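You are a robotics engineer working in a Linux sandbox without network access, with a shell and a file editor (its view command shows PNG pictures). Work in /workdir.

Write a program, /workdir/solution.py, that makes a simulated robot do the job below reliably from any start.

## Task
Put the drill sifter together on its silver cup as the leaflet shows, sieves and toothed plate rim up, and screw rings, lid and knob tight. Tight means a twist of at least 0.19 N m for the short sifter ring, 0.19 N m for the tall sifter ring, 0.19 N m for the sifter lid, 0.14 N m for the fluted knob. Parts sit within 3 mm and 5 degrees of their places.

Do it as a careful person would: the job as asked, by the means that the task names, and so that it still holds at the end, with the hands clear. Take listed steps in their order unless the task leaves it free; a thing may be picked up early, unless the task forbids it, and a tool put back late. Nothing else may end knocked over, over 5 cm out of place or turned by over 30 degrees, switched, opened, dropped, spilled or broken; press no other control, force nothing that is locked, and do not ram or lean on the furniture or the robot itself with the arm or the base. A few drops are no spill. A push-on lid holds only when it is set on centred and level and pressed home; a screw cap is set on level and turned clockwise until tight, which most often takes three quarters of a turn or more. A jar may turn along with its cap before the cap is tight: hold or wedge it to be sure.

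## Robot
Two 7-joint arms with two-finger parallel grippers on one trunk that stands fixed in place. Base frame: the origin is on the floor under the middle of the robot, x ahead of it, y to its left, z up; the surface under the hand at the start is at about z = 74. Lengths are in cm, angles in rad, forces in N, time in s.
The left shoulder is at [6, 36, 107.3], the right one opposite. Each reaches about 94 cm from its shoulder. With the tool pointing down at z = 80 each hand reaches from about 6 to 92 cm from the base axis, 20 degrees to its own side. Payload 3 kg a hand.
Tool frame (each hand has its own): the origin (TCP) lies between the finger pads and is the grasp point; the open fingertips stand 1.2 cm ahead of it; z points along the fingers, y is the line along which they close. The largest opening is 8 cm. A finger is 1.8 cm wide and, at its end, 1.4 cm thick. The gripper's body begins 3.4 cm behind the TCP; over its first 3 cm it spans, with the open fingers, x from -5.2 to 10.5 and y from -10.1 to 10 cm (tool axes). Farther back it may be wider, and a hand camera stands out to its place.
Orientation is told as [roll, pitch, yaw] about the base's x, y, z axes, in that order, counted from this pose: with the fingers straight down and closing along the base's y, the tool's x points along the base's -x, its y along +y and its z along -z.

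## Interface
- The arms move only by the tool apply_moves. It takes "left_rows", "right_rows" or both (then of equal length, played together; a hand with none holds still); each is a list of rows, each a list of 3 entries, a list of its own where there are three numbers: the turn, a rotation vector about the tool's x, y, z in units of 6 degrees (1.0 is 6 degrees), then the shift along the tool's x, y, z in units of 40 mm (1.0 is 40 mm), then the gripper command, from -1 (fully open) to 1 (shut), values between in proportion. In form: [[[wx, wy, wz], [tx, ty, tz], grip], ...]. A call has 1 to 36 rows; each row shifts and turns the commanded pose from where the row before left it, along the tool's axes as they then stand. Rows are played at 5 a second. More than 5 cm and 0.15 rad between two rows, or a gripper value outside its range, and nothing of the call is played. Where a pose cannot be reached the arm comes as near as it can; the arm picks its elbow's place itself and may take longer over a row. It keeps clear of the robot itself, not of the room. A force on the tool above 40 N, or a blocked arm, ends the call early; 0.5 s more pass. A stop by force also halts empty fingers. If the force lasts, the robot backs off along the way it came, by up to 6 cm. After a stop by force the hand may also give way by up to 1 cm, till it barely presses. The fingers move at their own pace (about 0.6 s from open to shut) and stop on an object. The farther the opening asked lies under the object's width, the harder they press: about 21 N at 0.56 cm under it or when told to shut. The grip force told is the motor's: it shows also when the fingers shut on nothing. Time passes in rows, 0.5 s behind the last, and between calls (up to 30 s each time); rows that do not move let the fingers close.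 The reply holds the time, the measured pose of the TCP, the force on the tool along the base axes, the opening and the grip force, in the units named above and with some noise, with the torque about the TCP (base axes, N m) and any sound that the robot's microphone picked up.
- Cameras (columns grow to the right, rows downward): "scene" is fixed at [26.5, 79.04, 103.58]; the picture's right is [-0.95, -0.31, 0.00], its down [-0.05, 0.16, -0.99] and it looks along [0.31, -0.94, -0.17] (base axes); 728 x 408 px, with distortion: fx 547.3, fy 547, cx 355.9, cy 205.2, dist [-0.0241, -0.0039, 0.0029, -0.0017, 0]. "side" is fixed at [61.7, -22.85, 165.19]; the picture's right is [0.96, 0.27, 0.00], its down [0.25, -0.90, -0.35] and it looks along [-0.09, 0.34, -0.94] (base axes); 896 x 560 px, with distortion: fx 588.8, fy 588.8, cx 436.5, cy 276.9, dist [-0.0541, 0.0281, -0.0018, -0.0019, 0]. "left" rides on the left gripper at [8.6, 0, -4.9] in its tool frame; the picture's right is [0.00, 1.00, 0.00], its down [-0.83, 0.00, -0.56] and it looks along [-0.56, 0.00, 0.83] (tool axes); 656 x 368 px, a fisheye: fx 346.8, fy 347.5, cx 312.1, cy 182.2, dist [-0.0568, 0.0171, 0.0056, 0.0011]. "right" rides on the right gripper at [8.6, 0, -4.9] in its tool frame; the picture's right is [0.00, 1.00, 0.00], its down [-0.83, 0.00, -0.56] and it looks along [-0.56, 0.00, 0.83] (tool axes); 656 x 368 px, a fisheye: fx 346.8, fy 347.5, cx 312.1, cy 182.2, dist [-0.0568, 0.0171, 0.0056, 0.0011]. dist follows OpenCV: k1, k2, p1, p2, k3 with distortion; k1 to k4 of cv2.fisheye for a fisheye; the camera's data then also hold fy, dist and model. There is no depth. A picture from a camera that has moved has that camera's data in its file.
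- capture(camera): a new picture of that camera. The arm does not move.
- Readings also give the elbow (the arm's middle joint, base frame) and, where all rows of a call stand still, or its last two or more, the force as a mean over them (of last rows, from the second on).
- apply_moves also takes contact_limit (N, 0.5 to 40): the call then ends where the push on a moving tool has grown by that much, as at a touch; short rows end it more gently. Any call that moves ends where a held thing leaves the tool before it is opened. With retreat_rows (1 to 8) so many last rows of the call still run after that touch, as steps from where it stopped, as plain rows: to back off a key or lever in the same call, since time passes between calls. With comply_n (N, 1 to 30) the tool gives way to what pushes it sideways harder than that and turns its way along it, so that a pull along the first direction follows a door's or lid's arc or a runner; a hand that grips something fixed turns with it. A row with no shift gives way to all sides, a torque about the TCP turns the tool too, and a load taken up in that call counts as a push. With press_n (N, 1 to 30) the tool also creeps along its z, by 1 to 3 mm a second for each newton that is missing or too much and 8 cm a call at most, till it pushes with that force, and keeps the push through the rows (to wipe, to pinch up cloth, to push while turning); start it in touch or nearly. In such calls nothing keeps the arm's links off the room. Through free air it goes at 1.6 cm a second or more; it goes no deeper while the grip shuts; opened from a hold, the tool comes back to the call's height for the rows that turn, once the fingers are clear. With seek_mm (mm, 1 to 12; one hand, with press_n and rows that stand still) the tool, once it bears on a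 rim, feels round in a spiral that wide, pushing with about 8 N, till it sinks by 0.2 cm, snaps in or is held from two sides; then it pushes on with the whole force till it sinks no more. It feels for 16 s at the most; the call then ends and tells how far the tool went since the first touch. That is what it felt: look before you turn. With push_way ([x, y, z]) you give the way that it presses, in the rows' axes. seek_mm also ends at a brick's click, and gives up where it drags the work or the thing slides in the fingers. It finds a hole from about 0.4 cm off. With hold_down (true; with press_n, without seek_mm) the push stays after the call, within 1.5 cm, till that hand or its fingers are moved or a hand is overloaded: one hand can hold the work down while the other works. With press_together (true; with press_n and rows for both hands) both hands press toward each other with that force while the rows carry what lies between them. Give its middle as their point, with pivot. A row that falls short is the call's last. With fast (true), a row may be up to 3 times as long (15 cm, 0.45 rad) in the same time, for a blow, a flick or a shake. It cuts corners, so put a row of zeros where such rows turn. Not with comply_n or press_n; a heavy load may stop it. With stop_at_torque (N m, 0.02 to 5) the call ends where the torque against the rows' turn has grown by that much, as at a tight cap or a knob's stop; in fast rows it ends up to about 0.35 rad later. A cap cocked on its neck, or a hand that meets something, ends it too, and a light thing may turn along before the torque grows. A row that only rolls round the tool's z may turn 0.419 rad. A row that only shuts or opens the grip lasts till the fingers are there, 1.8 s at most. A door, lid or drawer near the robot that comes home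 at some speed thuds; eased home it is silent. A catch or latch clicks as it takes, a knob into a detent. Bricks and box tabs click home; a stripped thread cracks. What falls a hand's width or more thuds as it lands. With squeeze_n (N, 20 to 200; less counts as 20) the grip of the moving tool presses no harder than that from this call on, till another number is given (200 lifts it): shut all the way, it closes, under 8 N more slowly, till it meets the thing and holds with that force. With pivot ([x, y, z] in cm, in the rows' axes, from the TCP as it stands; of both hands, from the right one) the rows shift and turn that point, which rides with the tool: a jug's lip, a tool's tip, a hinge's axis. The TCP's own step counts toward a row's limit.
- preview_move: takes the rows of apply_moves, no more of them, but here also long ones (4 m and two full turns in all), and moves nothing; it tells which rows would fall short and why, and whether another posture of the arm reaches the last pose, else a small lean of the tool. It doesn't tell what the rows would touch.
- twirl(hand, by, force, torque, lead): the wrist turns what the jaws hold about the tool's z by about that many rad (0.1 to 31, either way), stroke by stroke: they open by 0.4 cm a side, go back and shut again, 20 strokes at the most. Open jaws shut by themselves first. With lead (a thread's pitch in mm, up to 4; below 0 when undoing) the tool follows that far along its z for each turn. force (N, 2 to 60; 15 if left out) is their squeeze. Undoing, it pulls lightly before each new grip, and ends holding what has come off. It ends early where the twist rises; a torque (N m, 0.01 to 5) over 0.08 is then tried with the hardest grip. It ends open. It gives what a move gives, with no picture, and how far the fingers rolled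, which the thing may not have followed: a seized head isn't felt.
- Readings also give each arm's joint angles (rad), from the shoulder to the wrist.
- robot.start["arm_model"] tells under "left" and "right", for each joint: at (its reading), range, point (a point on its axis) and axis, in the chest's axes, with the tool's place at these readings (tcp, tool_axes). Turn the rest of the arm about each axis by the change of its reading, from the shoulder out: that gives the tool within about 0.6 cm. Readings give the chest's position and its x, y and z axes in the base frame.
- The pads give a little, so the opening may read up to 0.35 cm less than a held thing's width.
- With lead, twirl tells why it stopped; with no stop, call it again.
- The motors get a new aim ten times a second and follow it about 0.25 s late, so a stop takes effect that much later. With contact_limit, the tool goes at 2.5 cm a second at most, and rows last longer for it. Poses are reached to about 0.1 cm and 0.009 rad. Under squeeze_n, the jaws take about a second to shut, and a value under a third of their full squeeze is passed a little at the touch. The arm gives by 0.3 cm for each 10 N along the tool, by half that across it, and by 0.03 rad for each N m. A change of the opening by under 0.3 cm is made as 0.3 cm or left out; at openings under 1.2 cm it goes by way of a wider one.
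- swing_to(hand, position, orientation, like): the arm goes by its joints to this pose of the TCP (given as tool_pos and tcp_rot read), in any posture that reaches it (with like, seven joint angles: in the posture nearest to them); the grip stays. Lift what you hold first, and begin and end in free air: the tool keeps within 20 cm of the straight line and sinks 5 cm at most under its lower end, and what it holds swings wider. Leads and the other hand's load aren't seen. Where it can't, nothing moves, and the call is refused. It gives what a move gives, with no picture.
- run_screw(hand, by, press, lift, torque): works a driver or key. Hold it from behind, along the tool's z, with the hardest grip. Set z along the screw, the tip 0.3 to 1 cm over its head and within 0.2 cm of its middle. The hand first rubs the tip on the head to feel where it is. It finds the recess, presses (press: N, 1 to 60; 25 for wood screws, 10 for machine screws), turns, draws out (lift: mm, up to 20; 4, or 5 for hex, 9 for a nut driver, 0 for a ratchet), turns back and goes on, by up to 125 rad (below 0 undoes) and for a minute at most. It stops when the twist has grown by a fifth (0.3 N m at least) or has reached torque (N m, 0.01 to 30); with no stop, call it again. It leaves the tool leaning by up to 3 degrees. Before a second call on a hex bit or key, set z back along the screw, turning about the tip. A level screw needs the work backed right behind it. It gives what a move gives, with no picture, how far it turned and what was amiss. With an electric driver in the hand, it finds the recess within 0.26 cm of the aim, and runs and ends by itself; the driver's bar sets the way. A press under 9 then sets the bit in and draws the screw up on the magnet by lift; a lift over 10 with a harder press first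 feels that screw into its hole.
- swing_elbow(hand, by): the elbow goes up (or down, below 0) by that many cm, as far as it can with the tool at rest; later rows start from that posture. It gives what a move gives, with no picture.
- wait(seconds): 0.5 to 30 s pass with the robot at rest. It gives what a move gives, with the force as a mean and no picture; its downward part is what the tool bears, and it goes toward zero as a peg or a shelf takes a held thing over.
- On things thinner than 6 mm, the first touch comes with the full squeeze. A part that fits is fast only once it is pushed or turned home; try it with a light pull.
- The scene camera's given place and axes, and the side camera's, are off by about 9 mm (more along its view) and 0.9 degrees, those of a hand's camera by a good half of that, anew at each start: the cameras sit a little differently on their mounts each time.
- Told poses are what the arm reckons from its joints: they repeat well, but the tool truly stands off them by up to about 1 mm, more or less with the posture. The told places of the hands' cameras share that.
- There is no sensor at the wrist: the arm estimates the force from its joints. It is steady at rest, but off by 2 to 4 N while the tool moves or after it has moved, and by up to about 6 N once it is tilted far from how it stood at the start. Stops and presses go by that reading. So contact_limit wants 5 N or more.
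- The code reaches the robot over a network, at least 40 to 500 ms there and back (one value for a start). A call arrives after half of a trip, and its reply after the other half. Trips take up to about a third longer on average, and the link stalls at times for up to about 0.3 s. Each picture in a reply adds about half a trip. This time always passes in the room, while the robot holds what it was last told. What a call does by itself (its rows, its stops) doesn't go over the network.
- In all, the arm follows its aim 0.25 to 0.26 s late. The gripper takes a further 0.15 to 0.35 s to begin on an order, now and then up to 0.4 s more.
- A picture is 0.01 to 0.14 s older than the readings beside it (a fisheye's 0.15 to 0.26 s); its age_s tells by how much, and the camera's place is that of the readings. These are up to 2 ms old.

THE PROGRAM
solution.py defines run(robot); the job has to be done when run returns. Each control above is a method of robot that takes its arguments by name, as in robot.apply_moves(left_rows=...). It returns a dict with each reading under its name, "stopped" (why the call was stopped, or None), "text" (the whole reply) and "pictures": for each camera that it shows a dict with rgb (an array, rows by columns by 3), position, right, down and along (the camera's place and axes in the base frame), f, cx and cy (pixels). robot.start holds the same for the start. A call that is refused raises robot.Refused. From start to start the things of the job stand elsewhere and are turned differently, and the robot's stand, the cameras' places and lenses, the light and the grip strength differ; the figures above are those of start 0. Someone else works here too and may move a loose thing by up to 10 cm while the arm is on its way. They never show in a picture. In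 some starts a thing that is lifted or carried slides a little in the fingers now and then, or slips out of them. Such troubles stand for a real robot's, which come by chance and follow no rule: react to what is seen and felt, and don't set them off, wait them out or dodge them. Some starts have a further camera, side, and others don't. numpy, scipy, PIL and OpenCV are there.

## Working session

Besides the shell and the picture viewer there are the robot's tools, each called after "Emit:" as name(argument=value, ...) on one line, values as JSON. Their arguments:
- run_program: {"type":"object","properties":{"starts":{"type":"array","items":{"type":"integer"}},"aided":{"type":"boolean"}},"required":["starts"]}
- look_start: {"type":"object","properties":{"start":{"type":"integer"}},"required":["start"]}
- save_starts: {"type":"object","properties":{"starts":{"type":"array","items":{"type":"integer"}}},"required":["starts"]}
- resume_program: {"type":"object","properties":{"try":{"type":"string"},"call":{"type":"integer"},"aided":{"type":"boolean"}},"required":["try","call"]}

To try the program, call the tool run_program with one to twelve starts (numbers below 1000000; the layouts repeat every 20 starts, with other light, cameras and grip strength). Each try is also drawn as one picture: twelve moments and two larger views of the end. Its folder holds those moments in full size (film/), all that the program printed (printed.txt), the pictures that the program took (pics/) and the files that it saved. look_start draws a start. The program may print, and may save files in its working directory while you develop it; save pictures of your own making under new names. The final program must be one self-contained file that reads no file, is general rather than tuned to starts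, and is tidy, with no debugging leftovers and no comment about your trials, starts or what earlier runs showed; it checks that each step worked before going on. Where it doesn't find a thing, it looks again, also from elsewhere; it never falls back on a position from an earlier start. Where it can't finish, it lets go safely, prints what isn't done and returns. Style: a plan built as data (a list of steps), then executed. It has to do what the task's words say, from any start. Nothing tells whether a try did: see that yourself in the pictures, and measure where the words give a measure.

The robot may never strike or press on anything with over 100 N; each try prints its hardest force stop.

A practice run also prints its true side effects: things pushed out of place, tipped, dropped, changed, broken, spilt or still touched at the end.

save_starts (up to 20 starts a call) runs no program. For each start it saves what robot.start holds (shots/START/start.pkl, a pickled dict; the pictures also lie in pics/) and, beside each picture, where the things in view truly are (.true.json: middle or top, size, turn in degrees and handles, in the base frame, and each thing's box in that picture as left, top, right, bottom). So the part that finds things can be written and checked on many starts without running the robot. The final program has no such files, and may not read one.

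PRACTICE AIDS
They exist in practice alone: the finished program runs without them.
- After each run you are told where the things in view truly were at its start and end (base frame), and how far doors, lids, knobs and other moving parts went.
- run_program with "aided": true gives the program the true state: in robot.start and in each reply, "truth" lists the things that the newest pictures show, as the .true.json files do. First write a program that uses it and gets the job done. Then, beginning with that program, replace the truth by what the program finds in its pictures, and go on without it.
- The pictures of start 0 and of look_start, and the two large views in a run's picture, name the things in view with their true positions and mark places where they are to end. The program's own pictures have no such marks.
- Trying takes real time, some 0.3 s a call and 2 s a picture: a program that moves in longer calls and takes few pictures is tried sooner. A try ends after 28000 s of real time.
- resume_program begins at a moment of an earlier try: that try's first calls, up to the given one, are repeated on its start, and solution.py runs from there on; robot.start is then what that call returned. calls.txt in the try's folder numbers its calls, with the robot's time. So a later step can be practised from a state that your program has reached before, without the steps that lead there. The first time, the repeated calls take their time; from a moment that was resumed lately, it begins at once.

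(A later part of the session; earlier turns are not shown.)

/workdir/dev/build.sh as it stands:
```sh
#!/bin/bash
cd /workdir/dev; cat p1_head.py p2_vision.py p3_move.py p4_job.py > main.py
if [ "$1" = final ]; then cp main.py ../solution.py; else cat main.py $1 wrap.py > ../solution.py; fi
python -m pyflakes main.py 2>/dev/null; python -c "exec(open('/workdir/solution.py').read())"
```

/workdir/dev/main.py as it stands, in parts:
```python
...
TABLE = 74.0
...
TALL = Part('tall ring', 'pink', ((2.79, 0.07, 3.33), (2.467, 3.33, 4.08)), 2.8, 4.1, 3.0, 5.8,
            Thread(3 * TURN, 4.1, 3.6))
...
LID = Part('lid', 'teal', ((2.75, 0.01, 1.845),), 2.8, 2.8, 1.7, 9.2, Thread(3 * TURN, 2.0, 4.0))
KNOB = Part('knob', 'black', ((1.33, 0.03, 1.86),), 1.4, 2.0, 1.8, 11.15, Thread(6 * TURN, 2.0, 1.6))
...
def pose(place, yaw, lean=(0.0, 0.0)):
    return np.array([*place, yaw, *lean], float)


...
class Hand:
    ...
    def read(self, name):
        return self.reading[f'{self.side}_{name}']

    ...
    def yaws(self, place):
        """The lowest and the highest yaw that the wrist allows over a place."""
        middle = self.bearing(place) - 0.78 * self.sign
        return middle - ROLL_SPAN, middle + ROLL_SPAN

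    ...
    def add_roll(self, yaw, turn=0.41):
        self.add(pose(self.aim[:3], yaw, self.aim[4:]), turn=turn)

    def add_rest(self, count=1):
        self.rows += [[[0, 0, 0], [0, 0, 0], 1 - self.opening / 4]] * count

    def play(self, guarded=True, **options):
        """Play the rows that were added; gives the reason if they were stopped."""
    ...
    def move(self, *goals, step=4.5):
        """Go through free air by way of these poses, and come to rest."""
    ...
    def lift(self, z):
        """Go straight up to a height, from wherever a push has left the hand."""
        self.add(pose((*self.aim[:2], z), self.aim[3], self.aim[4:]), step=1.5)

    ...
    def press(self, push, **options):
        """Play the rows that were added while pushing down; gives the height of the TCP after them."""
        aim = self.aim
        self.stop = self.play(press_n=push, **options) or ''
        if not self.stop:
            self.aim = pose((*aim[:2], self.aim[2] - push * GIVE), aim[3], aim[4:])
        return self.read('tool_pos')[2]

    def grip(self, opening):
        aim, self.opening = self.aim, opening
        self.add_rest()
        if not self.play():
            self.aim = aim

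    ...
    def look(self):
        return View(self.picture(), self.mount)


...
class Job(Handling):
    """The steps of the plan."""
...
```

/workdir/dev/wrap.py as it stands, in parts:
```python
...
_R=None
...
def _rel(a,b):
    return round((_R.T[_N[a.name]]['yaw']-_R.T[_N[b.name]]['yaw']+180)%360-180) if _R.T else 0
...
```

View /workdir/view/discs.png

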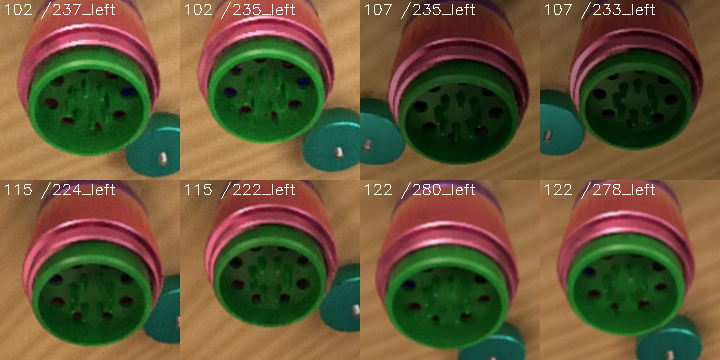

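```bash
cd /workdir/dev; cat e5.py e6.py | cut -c1-200; for r in 014 015 016 017; do echo == $r; head -c 1500 ../runs/${r}_*/printed.txt; done
```

```text
def run(robot):
    g = Rig(robot); h='right'; cup='sifter cup'
    K,L,T,S,F='fluted knob','sifter lid','tall sifter ring','short sifter ring','fine sieve'
    g.go('left',[35,48,108],down(0))
    def s(tag,n,b):
        r=g.r; t=g.truth[n]; u=g.truth[b]
        print(tag,r['right_tool_pos'],r['right_wrist_force'],t['centre'][:2],t['foot_top_z'][0],'t',t['tilt'],'base',u['centre'][:2],u['tilt'],'rel',rel(g,n,b),'S' if r['stopped'] else '', *[l for l i
    def pick(n,zg,w):
        c=g.truth[n]['centre']; 
        g.go(h,[c[0],c[1],84],down(0),grip=opening(w)); g.go(h,[c[0],c[1],74+zg+1.5],down(0));g.go(h,[c[0],c[1],74+zg],down(0),still=1)
        g.go(h,grip=1); g.go(h,[c[0],c[1],82],down(0)); return c
    def put(c,zg):
        g.go(h,[c[0],c[1],82],down(0)); g.go(h,[c[0],c[1],74+zg+.05],down(0),step=2); g.go(h,grip=-.9); g.go(h,[c[0],c[1],84],down(0))
    def test(n,b,zg,w,top,offs,screw):
        c=pick(n,zg,w)
        for o in offs:
            k=np.array(g.truth[b]['centre'][:2])
            g.go(h,[k[0]+o,k[1],74+top+zg+.4],down(0),still=1)
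            p,R=g.pose(h); d=k+[o,0]-p[:2]
            g.play(h,[[[0,0,0],[-d[0]/4,d[1]/4,0],1],Z()]); s(f'{o} over',n,b)
            g.play(h,[dz(.15)]*12,contact_limit=6); s('   down',n,b)
            g.play(h,[dz(.25)]*2+[Z()]); s('   press',n,b)
            if screw:
                g.play(h,turn(1.2,1,step=.25)+[Z()]); s('   turn',n,b)
                g.play(h,turn(-1.6,1,step=.25)); g.play(h,turn(.4,1,step=.25)[:0]+[dz(-.25)]*2); 
            g.play(h,[dz(-.5)]*3+[Z()]); s('   up',n,b)
        put(c,zg)
    test(F,cup,1.9,6,4.1,(.1,.2,.3),False)
    test(K,L,1.8,5,2.8,(.1,.2,.3),True)
    test(S,cup,2.2,7.6,4.1,(.15,.3),True)
    c=pick(cup,2.6,7.8); put([c[0]-3,c[1]-13],2.6)
SH={'left':np.array([6,36.]),'right':np.array([6,-36.])}
class H:
    def __init__(s,g,n):
        s.g=g;s.n=n; s.p,s.R=g.pose(n); s.e=rpy_of(s.R); s.grip=-1.
    def rows(s,p,e,n=None,still=1):
        p=np.array(p,float);e=np.array(e,float)
        n=n or max(1,int(np.ceil(max(np.linalg.norm(p-s.p)/4.5,np.linalg.norm(e-s.e)/.14))))
        out=[];p0,e0=s.p.copy(),s.e.copy()
        for i in range(1,n+1):
            q=p0+(p-p0)*i/n; R=rot_of(e0+(e-e0)*i/n)
            out.append([(Rot.from_matrix(s.R.T@R).as_rotvec()/np.radians(6)).tolist(),(s.R.T@(q-s.p)/4).tolist(),s.grip])
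            s.p,s.R=q,R
        s.e=e
        return out+[Z(s.grip)]*still
    def err(s,tag):
        p,R=s.g.pose(s.n)
        if s.g.r["stopped"] or "reach" in s.g.r["text"]: print(s.n,tag,'dp',np.round(p-s.p,2),'dr',np.round(Rot.from_matrix(R@s.R.T).as_rotvec(),3),s.g.r['stopped'] or '',*[l for l in s.g.r['text'].sp
    def go(s,p,e,tag='',**k):
        s.g.play(s.n,s.rows(p,e,**k)); s.err(tag)
def run(robot):
    g=Rig(robot); L,R=H(g,'left'),H(g,'right'); rng=np.random.default_rng(int(abs(g.r['left_tool_pos'][0])*100))
    g.note(robot.apply_moves(left_rows=L.rows([46.5,18,108.6],[0,.33,0],8),right_rows=R.rows([46.5,-18,108.6],[0,.33,0],8))); L.err('sv');R.err('sv')
    g.snap('left','survey'); g.snap('right','survey')
    names=[n for n in g.truth if 'leaf' not in n and 'shirt' not in n]
    names.sort(key=lambda n:g.truth[n]['centre'][1])
    for h,o,part,sg in ((R,L,names[:4],1),(L,R,names[4:],-1)):
        o.go([35,48*sg,108],[0,0,0],'park')
        part=[n for n in part if np.linalg.norm(np.array(g.truth[n]['centre'][:2])-SH[h.n])<75]
        first=True
        part.sort(key=lambda n:('cup' in n or 'knob' in n,g.truth[n]['centre'][0]))
        for n in part:
            c=np.array(g.truth[n]['centre'][:2])
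            if first:
                h.go([*c,92],[0,0,0],n); g.snap(h.n,'cal '+n)
                for yaw,z in ((-1.2,82),(1.2,82)):
                    h.go([*c,z],[0,0,yaw],n); g.snap(h.n,'cal '+n)
                h.go([*c,82],[0,0,0],n); g.snap(h.n,'cal '+n)
                for k in range(0):
                    p,Rm=g.pose(h.n); h.go(h.p+([*c,82]-p),h.e-rpy_of(Rm),'fix')
                first=False
            else:
                h.go([*c,82],[0,0,rng.uniform(-.8,.8)],n); g.snap(h.n,'look '+n)
        h.go(h.p+[0,0,10],h.e,'up')
    g.save()
== 014
up [53.94, 5.55, 81.15] 1.995 [0.4, 0.2, -1.5] -0.23 6.58 -19.0 44.0 None
grip [53.92, 5.58, 81.15] 1.995 [0.4, -0.3, -1.7] -0.19 4.96 -19.0 44.0 None
press [53.95, 5.6, 81.15] 1.995 [-2.5, -3.1, 8.7] -0.19 4.96 -19.0 44.0 None
   turn [54.06, 5.65, 81.1] 1.546 [-1.8, -1.8, 8.9] -0.14 4.96 -23.0 23.0 None
   turn [54.03, 5.63, 81.1] 1.094 [0.2, -1.6, 6.3] -0.14 4.96 -24.0 -2.0 None
press [54.03, 5.64, 81.1] 1.094 [-3.9, -5.0, 17.3] -0.14 4.96 -24.0 -2.0 None
   turn [54.08, 5.76, 81.08] 0.651 [-1.8, -0.1, 14.6] -0.1 4.98 -29.0 -22.0 None
   turn [54.13, 5.71, 81.09] 0.199 [0.5, -1.0, 15.0] 0.05 4.98 -31.0 -45.0 None
press [54.14, 5.71, 81.09] 0.197 [-4.3, -4.7, 24.1] 0.0 4.98 -32.0 -45.0 None
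   turn [54.23, 5.69, 81.07] -0.246 [2.3, -3.7, 21.7] -0.01 4.98 -36.0 -66.0 None
   turn [54.27, 5.71, 81.07] -0.703 [1.2, -0.4, 21.1] 0.09 4.98 -39.0 -89.0 None
press [54.27, 5.71, 81.07] -0.707 [-1.4, -4.3, 27.7] 0.05 4.98 -39.0 -89.0 None
   turn [54.3, 5.65, 81.06] -1.147 [-0.9, -3.4, 27.5] 0.2 4.98 -39.0 -114.0 None
   turn [54.22, 5.78, 81.08] -1.593 [-1.0, -3.7, 30.0] 0.2 4.98 -39.0 -139.0 None
unpress [53.96, 5.6, 81.1] -1.604 [1.5, 0.2, 1.0] -0.16 4.98 -39.0 -140.0 None
== 015
grip [45.02, -16.48, 75.94] 0.007 [-0.1, 0.5, 0.9] -0.19 4.28 [45.0, -16.5] [74.0, 75.2] t 0 rel   []
over [53.95, 5.62, 82.75] 0.004 [-1.6, -0.8, -0.6] -0.2 4.28 [53.9, 5.6] [80.8, 82.0] t 0 rel   []
down [53.94, 5.63, 81.99] 0.004 [-1.6, 0.5, 0.6] -0.07 4.28 [53.9, 5.6] [80.0, 81.2] t 0 rel  S []
open [53.94, 5.63, 81.99] 0.004 [-1.6, 0.6, 0.3] -0.07 5.98 [53.9, 5.6] [80.0, 81.2] t 0 rel   []
grip [44.01, 17.89, 77.01] 0.595 [-0.4, -0.4, -0.8] -0.19 5.56 [44.0, 17.9] [74.0, 78.1] t 0 rel   []
over [53.91, 5.63, 84.53] -0.002 [-0.3, 0.7, -1.2] -0.01 5.56 [53.9, 5.6] [81.5, 85.6] t 0 rel   []
down [53.92, 5.61, 83.42] -0.002 [0.3, -0.1, 0.2] -0.05 5.56 [53.9, 5.6] [80.4, 84.5] t 0 rel  S []
start [53.92, 5.61, 83.42] -0.002 [0.3, -0.1, 0.2] -0.05 5.56 [53.9, 5.6] [80.4, 84.5] t 0 rel 2.0 S []
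  turn [54.03, 5.67, 83.31] -1.241 [-0.3, -1.9, 6.6] -0.22 5.54 [54.0, 5.6] [80.3, 84.4] t 0 rel -163.0  []
  turn [54.03, 5.61, 83.26] -1.239 [-0.3, -0.2, 7.2] -0.19 5.52 [54.0, 5.7] [80.2, 84.3] t 0 rel 26.0  []
  turn [54.04, 5.7, 83.13] -1.241 [-1.2, 0.0, 6.4] -0.13 5.5 [54.0, 5.6] [80.1, 84.2] t 0 rel -144.0  []
  turn [53.98, 5.66, 83.08] -1.241 [-0.9, 0.3, 6.9] -0.17 5.47 [53.9, 5.6] [80.0, 84.1] t 0 rel 44.0  []
  turn [54.0, 5.63, 82.98] -1.242 [-1.8, 0.2, 7.8] -0.09 5.47 [54.0, 5.6] [79.9, 84.1] t 0 rel -125.0  []
  turn [54.0, 5.6, 82.9] -1.242 [0.4, -1.7, 8.2] -0.11 5.47 [54.0, 5.6] [79.8, 84.0] t 0 rel 64.0  []
  turn [54.01, 5.64, 82.79] -1.243 [-0.1, -0.6, 4.5] -0.09 5.47 == 016
start [53.73, 5.83, 86.9] 1.901 [-0.2, -0.6, -1.6] -0.16 3.81 85.3 rel 169.0 -176.0 17.0 -40.0 158.0 0 
  turn [53.76, 5.8, 86.83] -1.239 [-2.4, -2.3, 6.8] -0.16 2.71 85.3 rel -6.0 -175.0 17.0 -40.0 152.0 0 
  turn [53.82, 5.99, 86.8] -1.237 [1.0, 2.6, 5.8] -0.13 2.71 85.2 rel -180.0 -175.0 16.0 -40.0 147.0 1 
  turn [53.87, 5.77, 86.69] -1.239 [1.9, -1.3, 6.3] -0.14 2.71 85.2 rel 13.0 -175.0 16.0 -40.0 135.0 0 
  turn [53.77, 5.83, 86.7] -1.234 [1.0, 0.6, 6.3] -0.12 2.71 85.2 rel -29.0 -177.0 17.0 -40.0 -1.0 0 
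   knob [53.78, 5.86, 86.65] 1.506 [0.9, 0.5, 5.1] -0.22 2.71 85.2 rel -29.0 -177.0 16.0 -39.0 -24.0 0 
   knob [53.83, 5.9, 86.65] 1.105 [0.6, 0.0, 5.0] -0.13 2.71 85.2 rel -29.0 -177.0 16.0 -39.0 -47.0 0 
   knob [53.83, 5.95, 86.64] 0.703 [0.6, 1.1, 11.0] -0.04 2.71 85.1 rel -30.0 -177.0 16.0 -39.0 -69.0 0 
   knob [53.84, 5.94, 86.63] 0.311 [0.0, 0.3, 10.9] 0.05 2.71 85.2 rel -30.0 -178.0 16.0 -39.0 -90.0 0 
   knob [53.91, 5.93, 86.55] -0.092 [1.2, -0.3, 14.6] 0.12 2.73 85.1 rel -32.0 -179.0 16.0 -40.0 -107.0 0 
   knob [53.91, 5.92, 86.52] -0.49 [-0.6, -2.3, 13.9] 0.04 2.75 85.1 rel -34.0 -180.0 16.0 -40.0 -126.0 0 
   knob [53.99, 5.91, 86.5] -0.885 [-0.5, 0.8, 21.3] -0.01 2.75 85.1 rel -43.0 176.0 15.0 -40.0 -134.0 0 
   knob [54.02, 5.95, 86.5] -1.284 [0.0, 0.4, 21.4] 0.0 2.75 85.1 rel -44.0 175.0 13.0 -39.0 -154.0 0 
unpress [53.69, 5.8, 86.68] -1.298 [0.0, -1.4, -1.0] -0.26 2.75 85.3 rel -44.0 175.0 14.0 -40.0 -155.0 0 
back [53.69, 5.84, 86.67] 1.901 [-0.5== 017
0.1 over [54.07, 5.58, 80.44] [-0.2, -0.8, 0.1] [54.0, 5.6] 78.6 t 0 base [53.9, 5.6] 0 rel 5.0 
   down [54.08, 5.64, 79.48] [-0.6, -0.2, 0.5] [54.0, 5.6] 77.6 t 0 base [54.0, 5.6] 0 rel 5.0 S
   press [54.09, 5.68, 79.47] [-2.7, -2.4, 10.4] [54.0, 5.7] 77.6 t 0 base [54.0, 5.6] 0 rel 5.0 
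   up [54.02, 5.57, 80.46] [-0.1, -1.8, -1.1] [53.9, 5.6] 78.6 t 0 base [54.0, 5.6] 0 rel 5.0 
0.2 over [54.19, 5.62, 80.42] [-0.1, -2.0, -0.4] [54.1, 5.6] 78.6 t 0 base [54.0, 5.6] 0 rel 5.0 
   down [54.22, 5.63, 79.66] [-0.3, -0.4, 1.4] [54.2, 5.6] 77.5 t 6 base [54.2, 5.7] 0 rel 6.0 S
   press [54.24, 5.67, 79.65] [-3.7, -3.1, 11.1] [54.2, 5.7] 77.5 t 6 base [54.2, 5.7] 0 rel 6.0 
   up [54.21, 5.57, 80.61] [0.4, 0.6, -2.6] [54.2, 5.6] 78.5 t 5 base [54.2, 5.6] 0 rel 6.0 
0.3 over [54.52, 5.57, 80.4] [0.0, 0.2, 0.5] [54.5, 5.6] 78.3 t 5 base [54.2, 5.6] 0 rel 6.0 
   down [54.52, 5.56, 79.85] [-0.8, 0.3, 0.9] [54.5, 5.6] 77.7 t 6 base [54.2, 5.6] 0 rel 6.0 S
   press [54.55, 5.63, 79.83] [-3.1, -1.4, 8.5] [54.5, 5.6] 77.6 t 7 base [54.2, 5.6] 0 rel 6.0 
   up [54.55, 5.63, 80.85] [0.3, 0.0, -1.4] [54.5, 5.6] 78.7 t 7 base [54.2, 5.6] 0 rel 6.0 
0.1 over [52.58, -24.26, 78.92] [-0.1, 1.2, -1.0] [52.6, -24.2] 77.1 t 0 base [52.5, -24.3] 0 rel 136.0 
   down [52.59, -24.26, 78.28] [0.1, 0.6, 0.5] [52.6, -24.2] 76.5 t 0 base [52.6, -24.2] 0 rel 137.0 S
   press [52.6, -24.24, 78.27] [-4.2, -1.0, 11.8] [52.6, -24.2] 76.5 t 0 base [52.6, -24.2] 0 rel 137.0 
   turn [52.8, -24.16, 78.24] [0.2
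```

```bash
cd /workdir/dev; cat > x7.py <<'EOF'
def run(robot):
    j=Job(robot)
    j.hand=h=min(j.hands,key=lambda h:h.aim[2])
    h.opening=1.6; h.look(); T=_R.T
    site=np.array(T['sifter lid']['centre'][:2]); z=TABLE+KNOB.seat+1.6
    yaw=h.yaws(site)[1]-0.1
    h.opening=4.5; h.move(pose((*site,z+4),yaw)); h.move(pose((*site,z),yaw),step=1); h.grip(0); h.add_rest(3); h.play()
    def show(i): print('STEP',i,'Mz',h.read('moment')[2],'Fz',h.read('wrist_force')[2],'w',h.read('width'),'z',h.read('tool_pos')[2],'knob/lid',_rel(KNOB,LID),'lid/tall',_rel(LID,TALL),'cup',T['sifter cup']['yaw'],'yaw',round(np.degrees(h.aim[3])),h.stop[:60])
    h.look(); show(0)
    for push in (4,4,8,8,11,11,14,14,17,17,20,20,23,23,26,26,30,30):
        h.add_rest(4); h.add_roll(h.aim[3]-0.25,0.04); h.press(push); h.look(); show(push)
    h.grip(4.5); h.lift(z+4); h.play(); h.look(); show(0)
EOF
./build.sh x7.py
```

```text
(no output)
```

Emit:
resume_program(try="037_start119", call=339, aided=true)

```text
start 119: the program ran to its end; ended at 765 s after 45 calls; force stops 0; side effects: none; picture: runs/042_start119/film.png
truly, at the start (base frame, cm): sifter cup middle [57.1, -5.3, 76.0], turned -52.0 degrees; fine sieve middle [66.2, 1.8, 74.6], turned 27.0 degrees; coarse sieve middle [68.1, 11.3, 74.6], turned -47.0 degrees; toothed plate middle [69.2, 29.5, 74.6], turned 167.0 degrees; short sifter ring middle [53.0, 33.2, 75.5], turned -162.0 degrees; tall sifter ring middle [67.2, 20.4, 76.0], turned 134.0 degrees; sifter lid middle [51.9, 5.0, 75.4], turned 0.0 degrees; fluted knob middle [59.6, 16.8, 75.0], turned -124.0 degrees; leaflet middle [86.9, 13.0, 87.3], turned -90.0 degrees
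truly, at the end (base frame, cm): sifter cup middle [59.1, -8.9, 76.0], turned -92.0 degrees; short sifter ring middle [59.1, -8.9, 79.0], turned 156.0 degrees; tall sifter ring middle [59.1, -8.9, 81.9], turned 170.0 degrees; sifter lid middle [59.1, -8.9, 84.6], turned 76.0 degrees; fluted knob middle [59.1, -8.9, 86.1], turned -25.0 degrees; leaflet middle [86.9, 13.0, 87.3], turned -90.0 degrees; teal t-shirt middle [62.6, -51.0, 76.4], its own corners (two of the hem, then the upper outer ends) [[61.9, -48.0, 74.1], [60.7, -50.2, 74.1], [64.9, -55.9, 74.1], [54.6, -49.4, 74.7]], the middle of its top edge [68.7, -50.9, 75.0], 23% lying open
END ['cup'] troubles 0
```

```bash
cd /workdir; cat runs/042_start119/dev.txt | cut -c1-250; cd dev; ./build.sh final; cmp ../solution.py old/sol_034.py && echo restored
```

```text
STEP 0 Mz 0.07 Fz 1.4 w 2.71 z 86.74 knob/lid -96 lid/tall -83 cup 135.0 yaw 58 
STEP 4 Mz 0.03 Fz 5.8 w 2.71 z 86.65 knob/lid -96 lid/tall -83 cup 121.0 yaw 44 
STEP 4 Mz 0.11 Fz 4.6 w 2.71 z 86.65 knob/lid -96 lid/tall -83 cup 106.0 yaw 29 
STEP 8 Mz 0.14 Fz 7.3 w 2.71 z 86.66 knob/lid -96 lid/tall -83 cup 92.0 yaw 15 
STEP 8 Mz 0.16 Fz 8.5 w 2.71 z 86.65 knob/lid -95 lid/tall -84 cup 78.0 yaw 1 
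STEP 11 Mz 0.08 Fz 12.4 w 2.71 z 86.65 knob/lid -96 lid/tall -83 cup 64.0 yaw -14 
STEP 11 Mz 0.13 Fz 9.8 w 2.71 z 86.64 knob/lid -95 lid/tall -84 cup 49.0 yaw -28 
STEP 14 Mz 0.18 Fz 15.0 w 2.73 z 86.55 knob/lid -96 lid/tall -84 cup 37.0 yaw -42 
STEP 14 Mz 0.18 Fz 12.7 w 2.73 z 86.52 knob/lid -95 lid/tall -84 cup 23.0 yaw -56 
STEP 17 Mz 0.3 Fz 16.5 w 2.76 z 86.43 knob/lid -95 lid/tall -84 cup 11.0 yaw -71 
STEP 17 Mz 0.24 Fz 16.8 w 2.76 z 86.44 knob/lid -96 lid/tall -83 cup -3.0 yaw -85 
STEP 20 Mz 0.24 Fz 20.0 w 2.76 z 86.41 knob/lid -96 lid/tall -83 cup -17.0 yaw -99 
STEP 20 Mz 0.25 Fz 19.1 w 2.76 z 86.41 knob/lid -96 lid/tall -83 cup -31.0 yaw -114 
STEP 23 Mz 0.37 Fz 23.0 w 2.76 z 86.4 knob/lid -101 lid/tall -84 cup -40.0 yaw -128 
STEP 23 Mz 0.29 Fz 24.7 w 2.76 z 86.4 knob/lid -101 lid/tall -85 cup -54.0 yaw -142 
STEP 26 Mz 0.25 Fz 24.9 w 2.76 z 86.4 knob/lid -101 lid/tall -86 cup -67.0 yaw -157 
STEP 26 Mz 0.18 Fz 26.9 w 2.76 z 86.41 knob/lid -101 lid/tall -87 cup -79.0 yaw -171 
STEP 30 Mz 0.38 Fz 30.7 w 2.76 z 86.4 knob/lid -102 lid/tall -92 cup -81.0 yaw -185 
STEP 30 Mz 0.29 Fz 28.0 w 2.76 z 86.4 knob/lid -102 lid/tall -94 cup -91.0 yaw -200 
STEP 0 Mz -0.02 Fz -0.2 w 4.46 z 90.36 knob/lid -101 lid/tall -94 cup -92.0 yaw -200 
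END ['cup']
restored
```

```bash
cd /workdir; cmp solution.py runs/037_start123/solution.py && cmp solution.py runs/034_start100/solution.py && echo "solution.py is the version of both unaided runs"; python -m pyflakes solution.py; grep -nE "open\(|truth|pickle|imread|imwrite|np\.load|print\(|trial|TODO|debug" solution.py; echo; grep -h . runs/034_start*/printed.txt runs/037_start*/printed.txt | sort | uniq -c; echo; grep -c slipped runs/034_start*/printed.txt runs/037_start*/printed.txt | grep -v ':0'; grep -H "put_on\|screw" runs/034_start*/printed.txt runs/037_start*/printed.txt | grep -v slipped
```

```text
solution.py is the version of both unaided runs
1403:            print(f'{action}: {trouble}')
1411:        print(f'withdraw: {trouble}')
1413:        print('not done:', action, part.name if part else '')
1415:        print('The sifter is together, and rings, lid and knob are tight.')

     24 The sifter is together, and rings, lid and knob are tight.
      1 put_on: the cup is not where it was
      1 put_on: the knob did not stay in its seat
      1 put_on: the lid did not stay in its seat
      1 put_on: the tall ring is not where it was
      7 put_on: what the left hand held has slipped out
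      4 put_on: what the right hand held has slipped out

runs/034_start104/printed.txt:2
runs/034_start105/printed.txt:1
runs/034_start106/printed.txt:3
runs/034_start109/printed.txt:2
runs/034_start111/printed.txt:1
runs/037_start122/printed.txt:1
runs/037_start123/printed.txt:1
runs/034_start104/printed.txt:put_on: the lid did not stay in its seat
runs/034_start110/printed.txt:put_on: the tall ring is not where it was
runs/034_start110/printed.txt:put_on: the knob did not stay in its seat
runs/034_start111/printed.txt:put_on: the cup is not where it was
python3.13: No module named pyflakes
```

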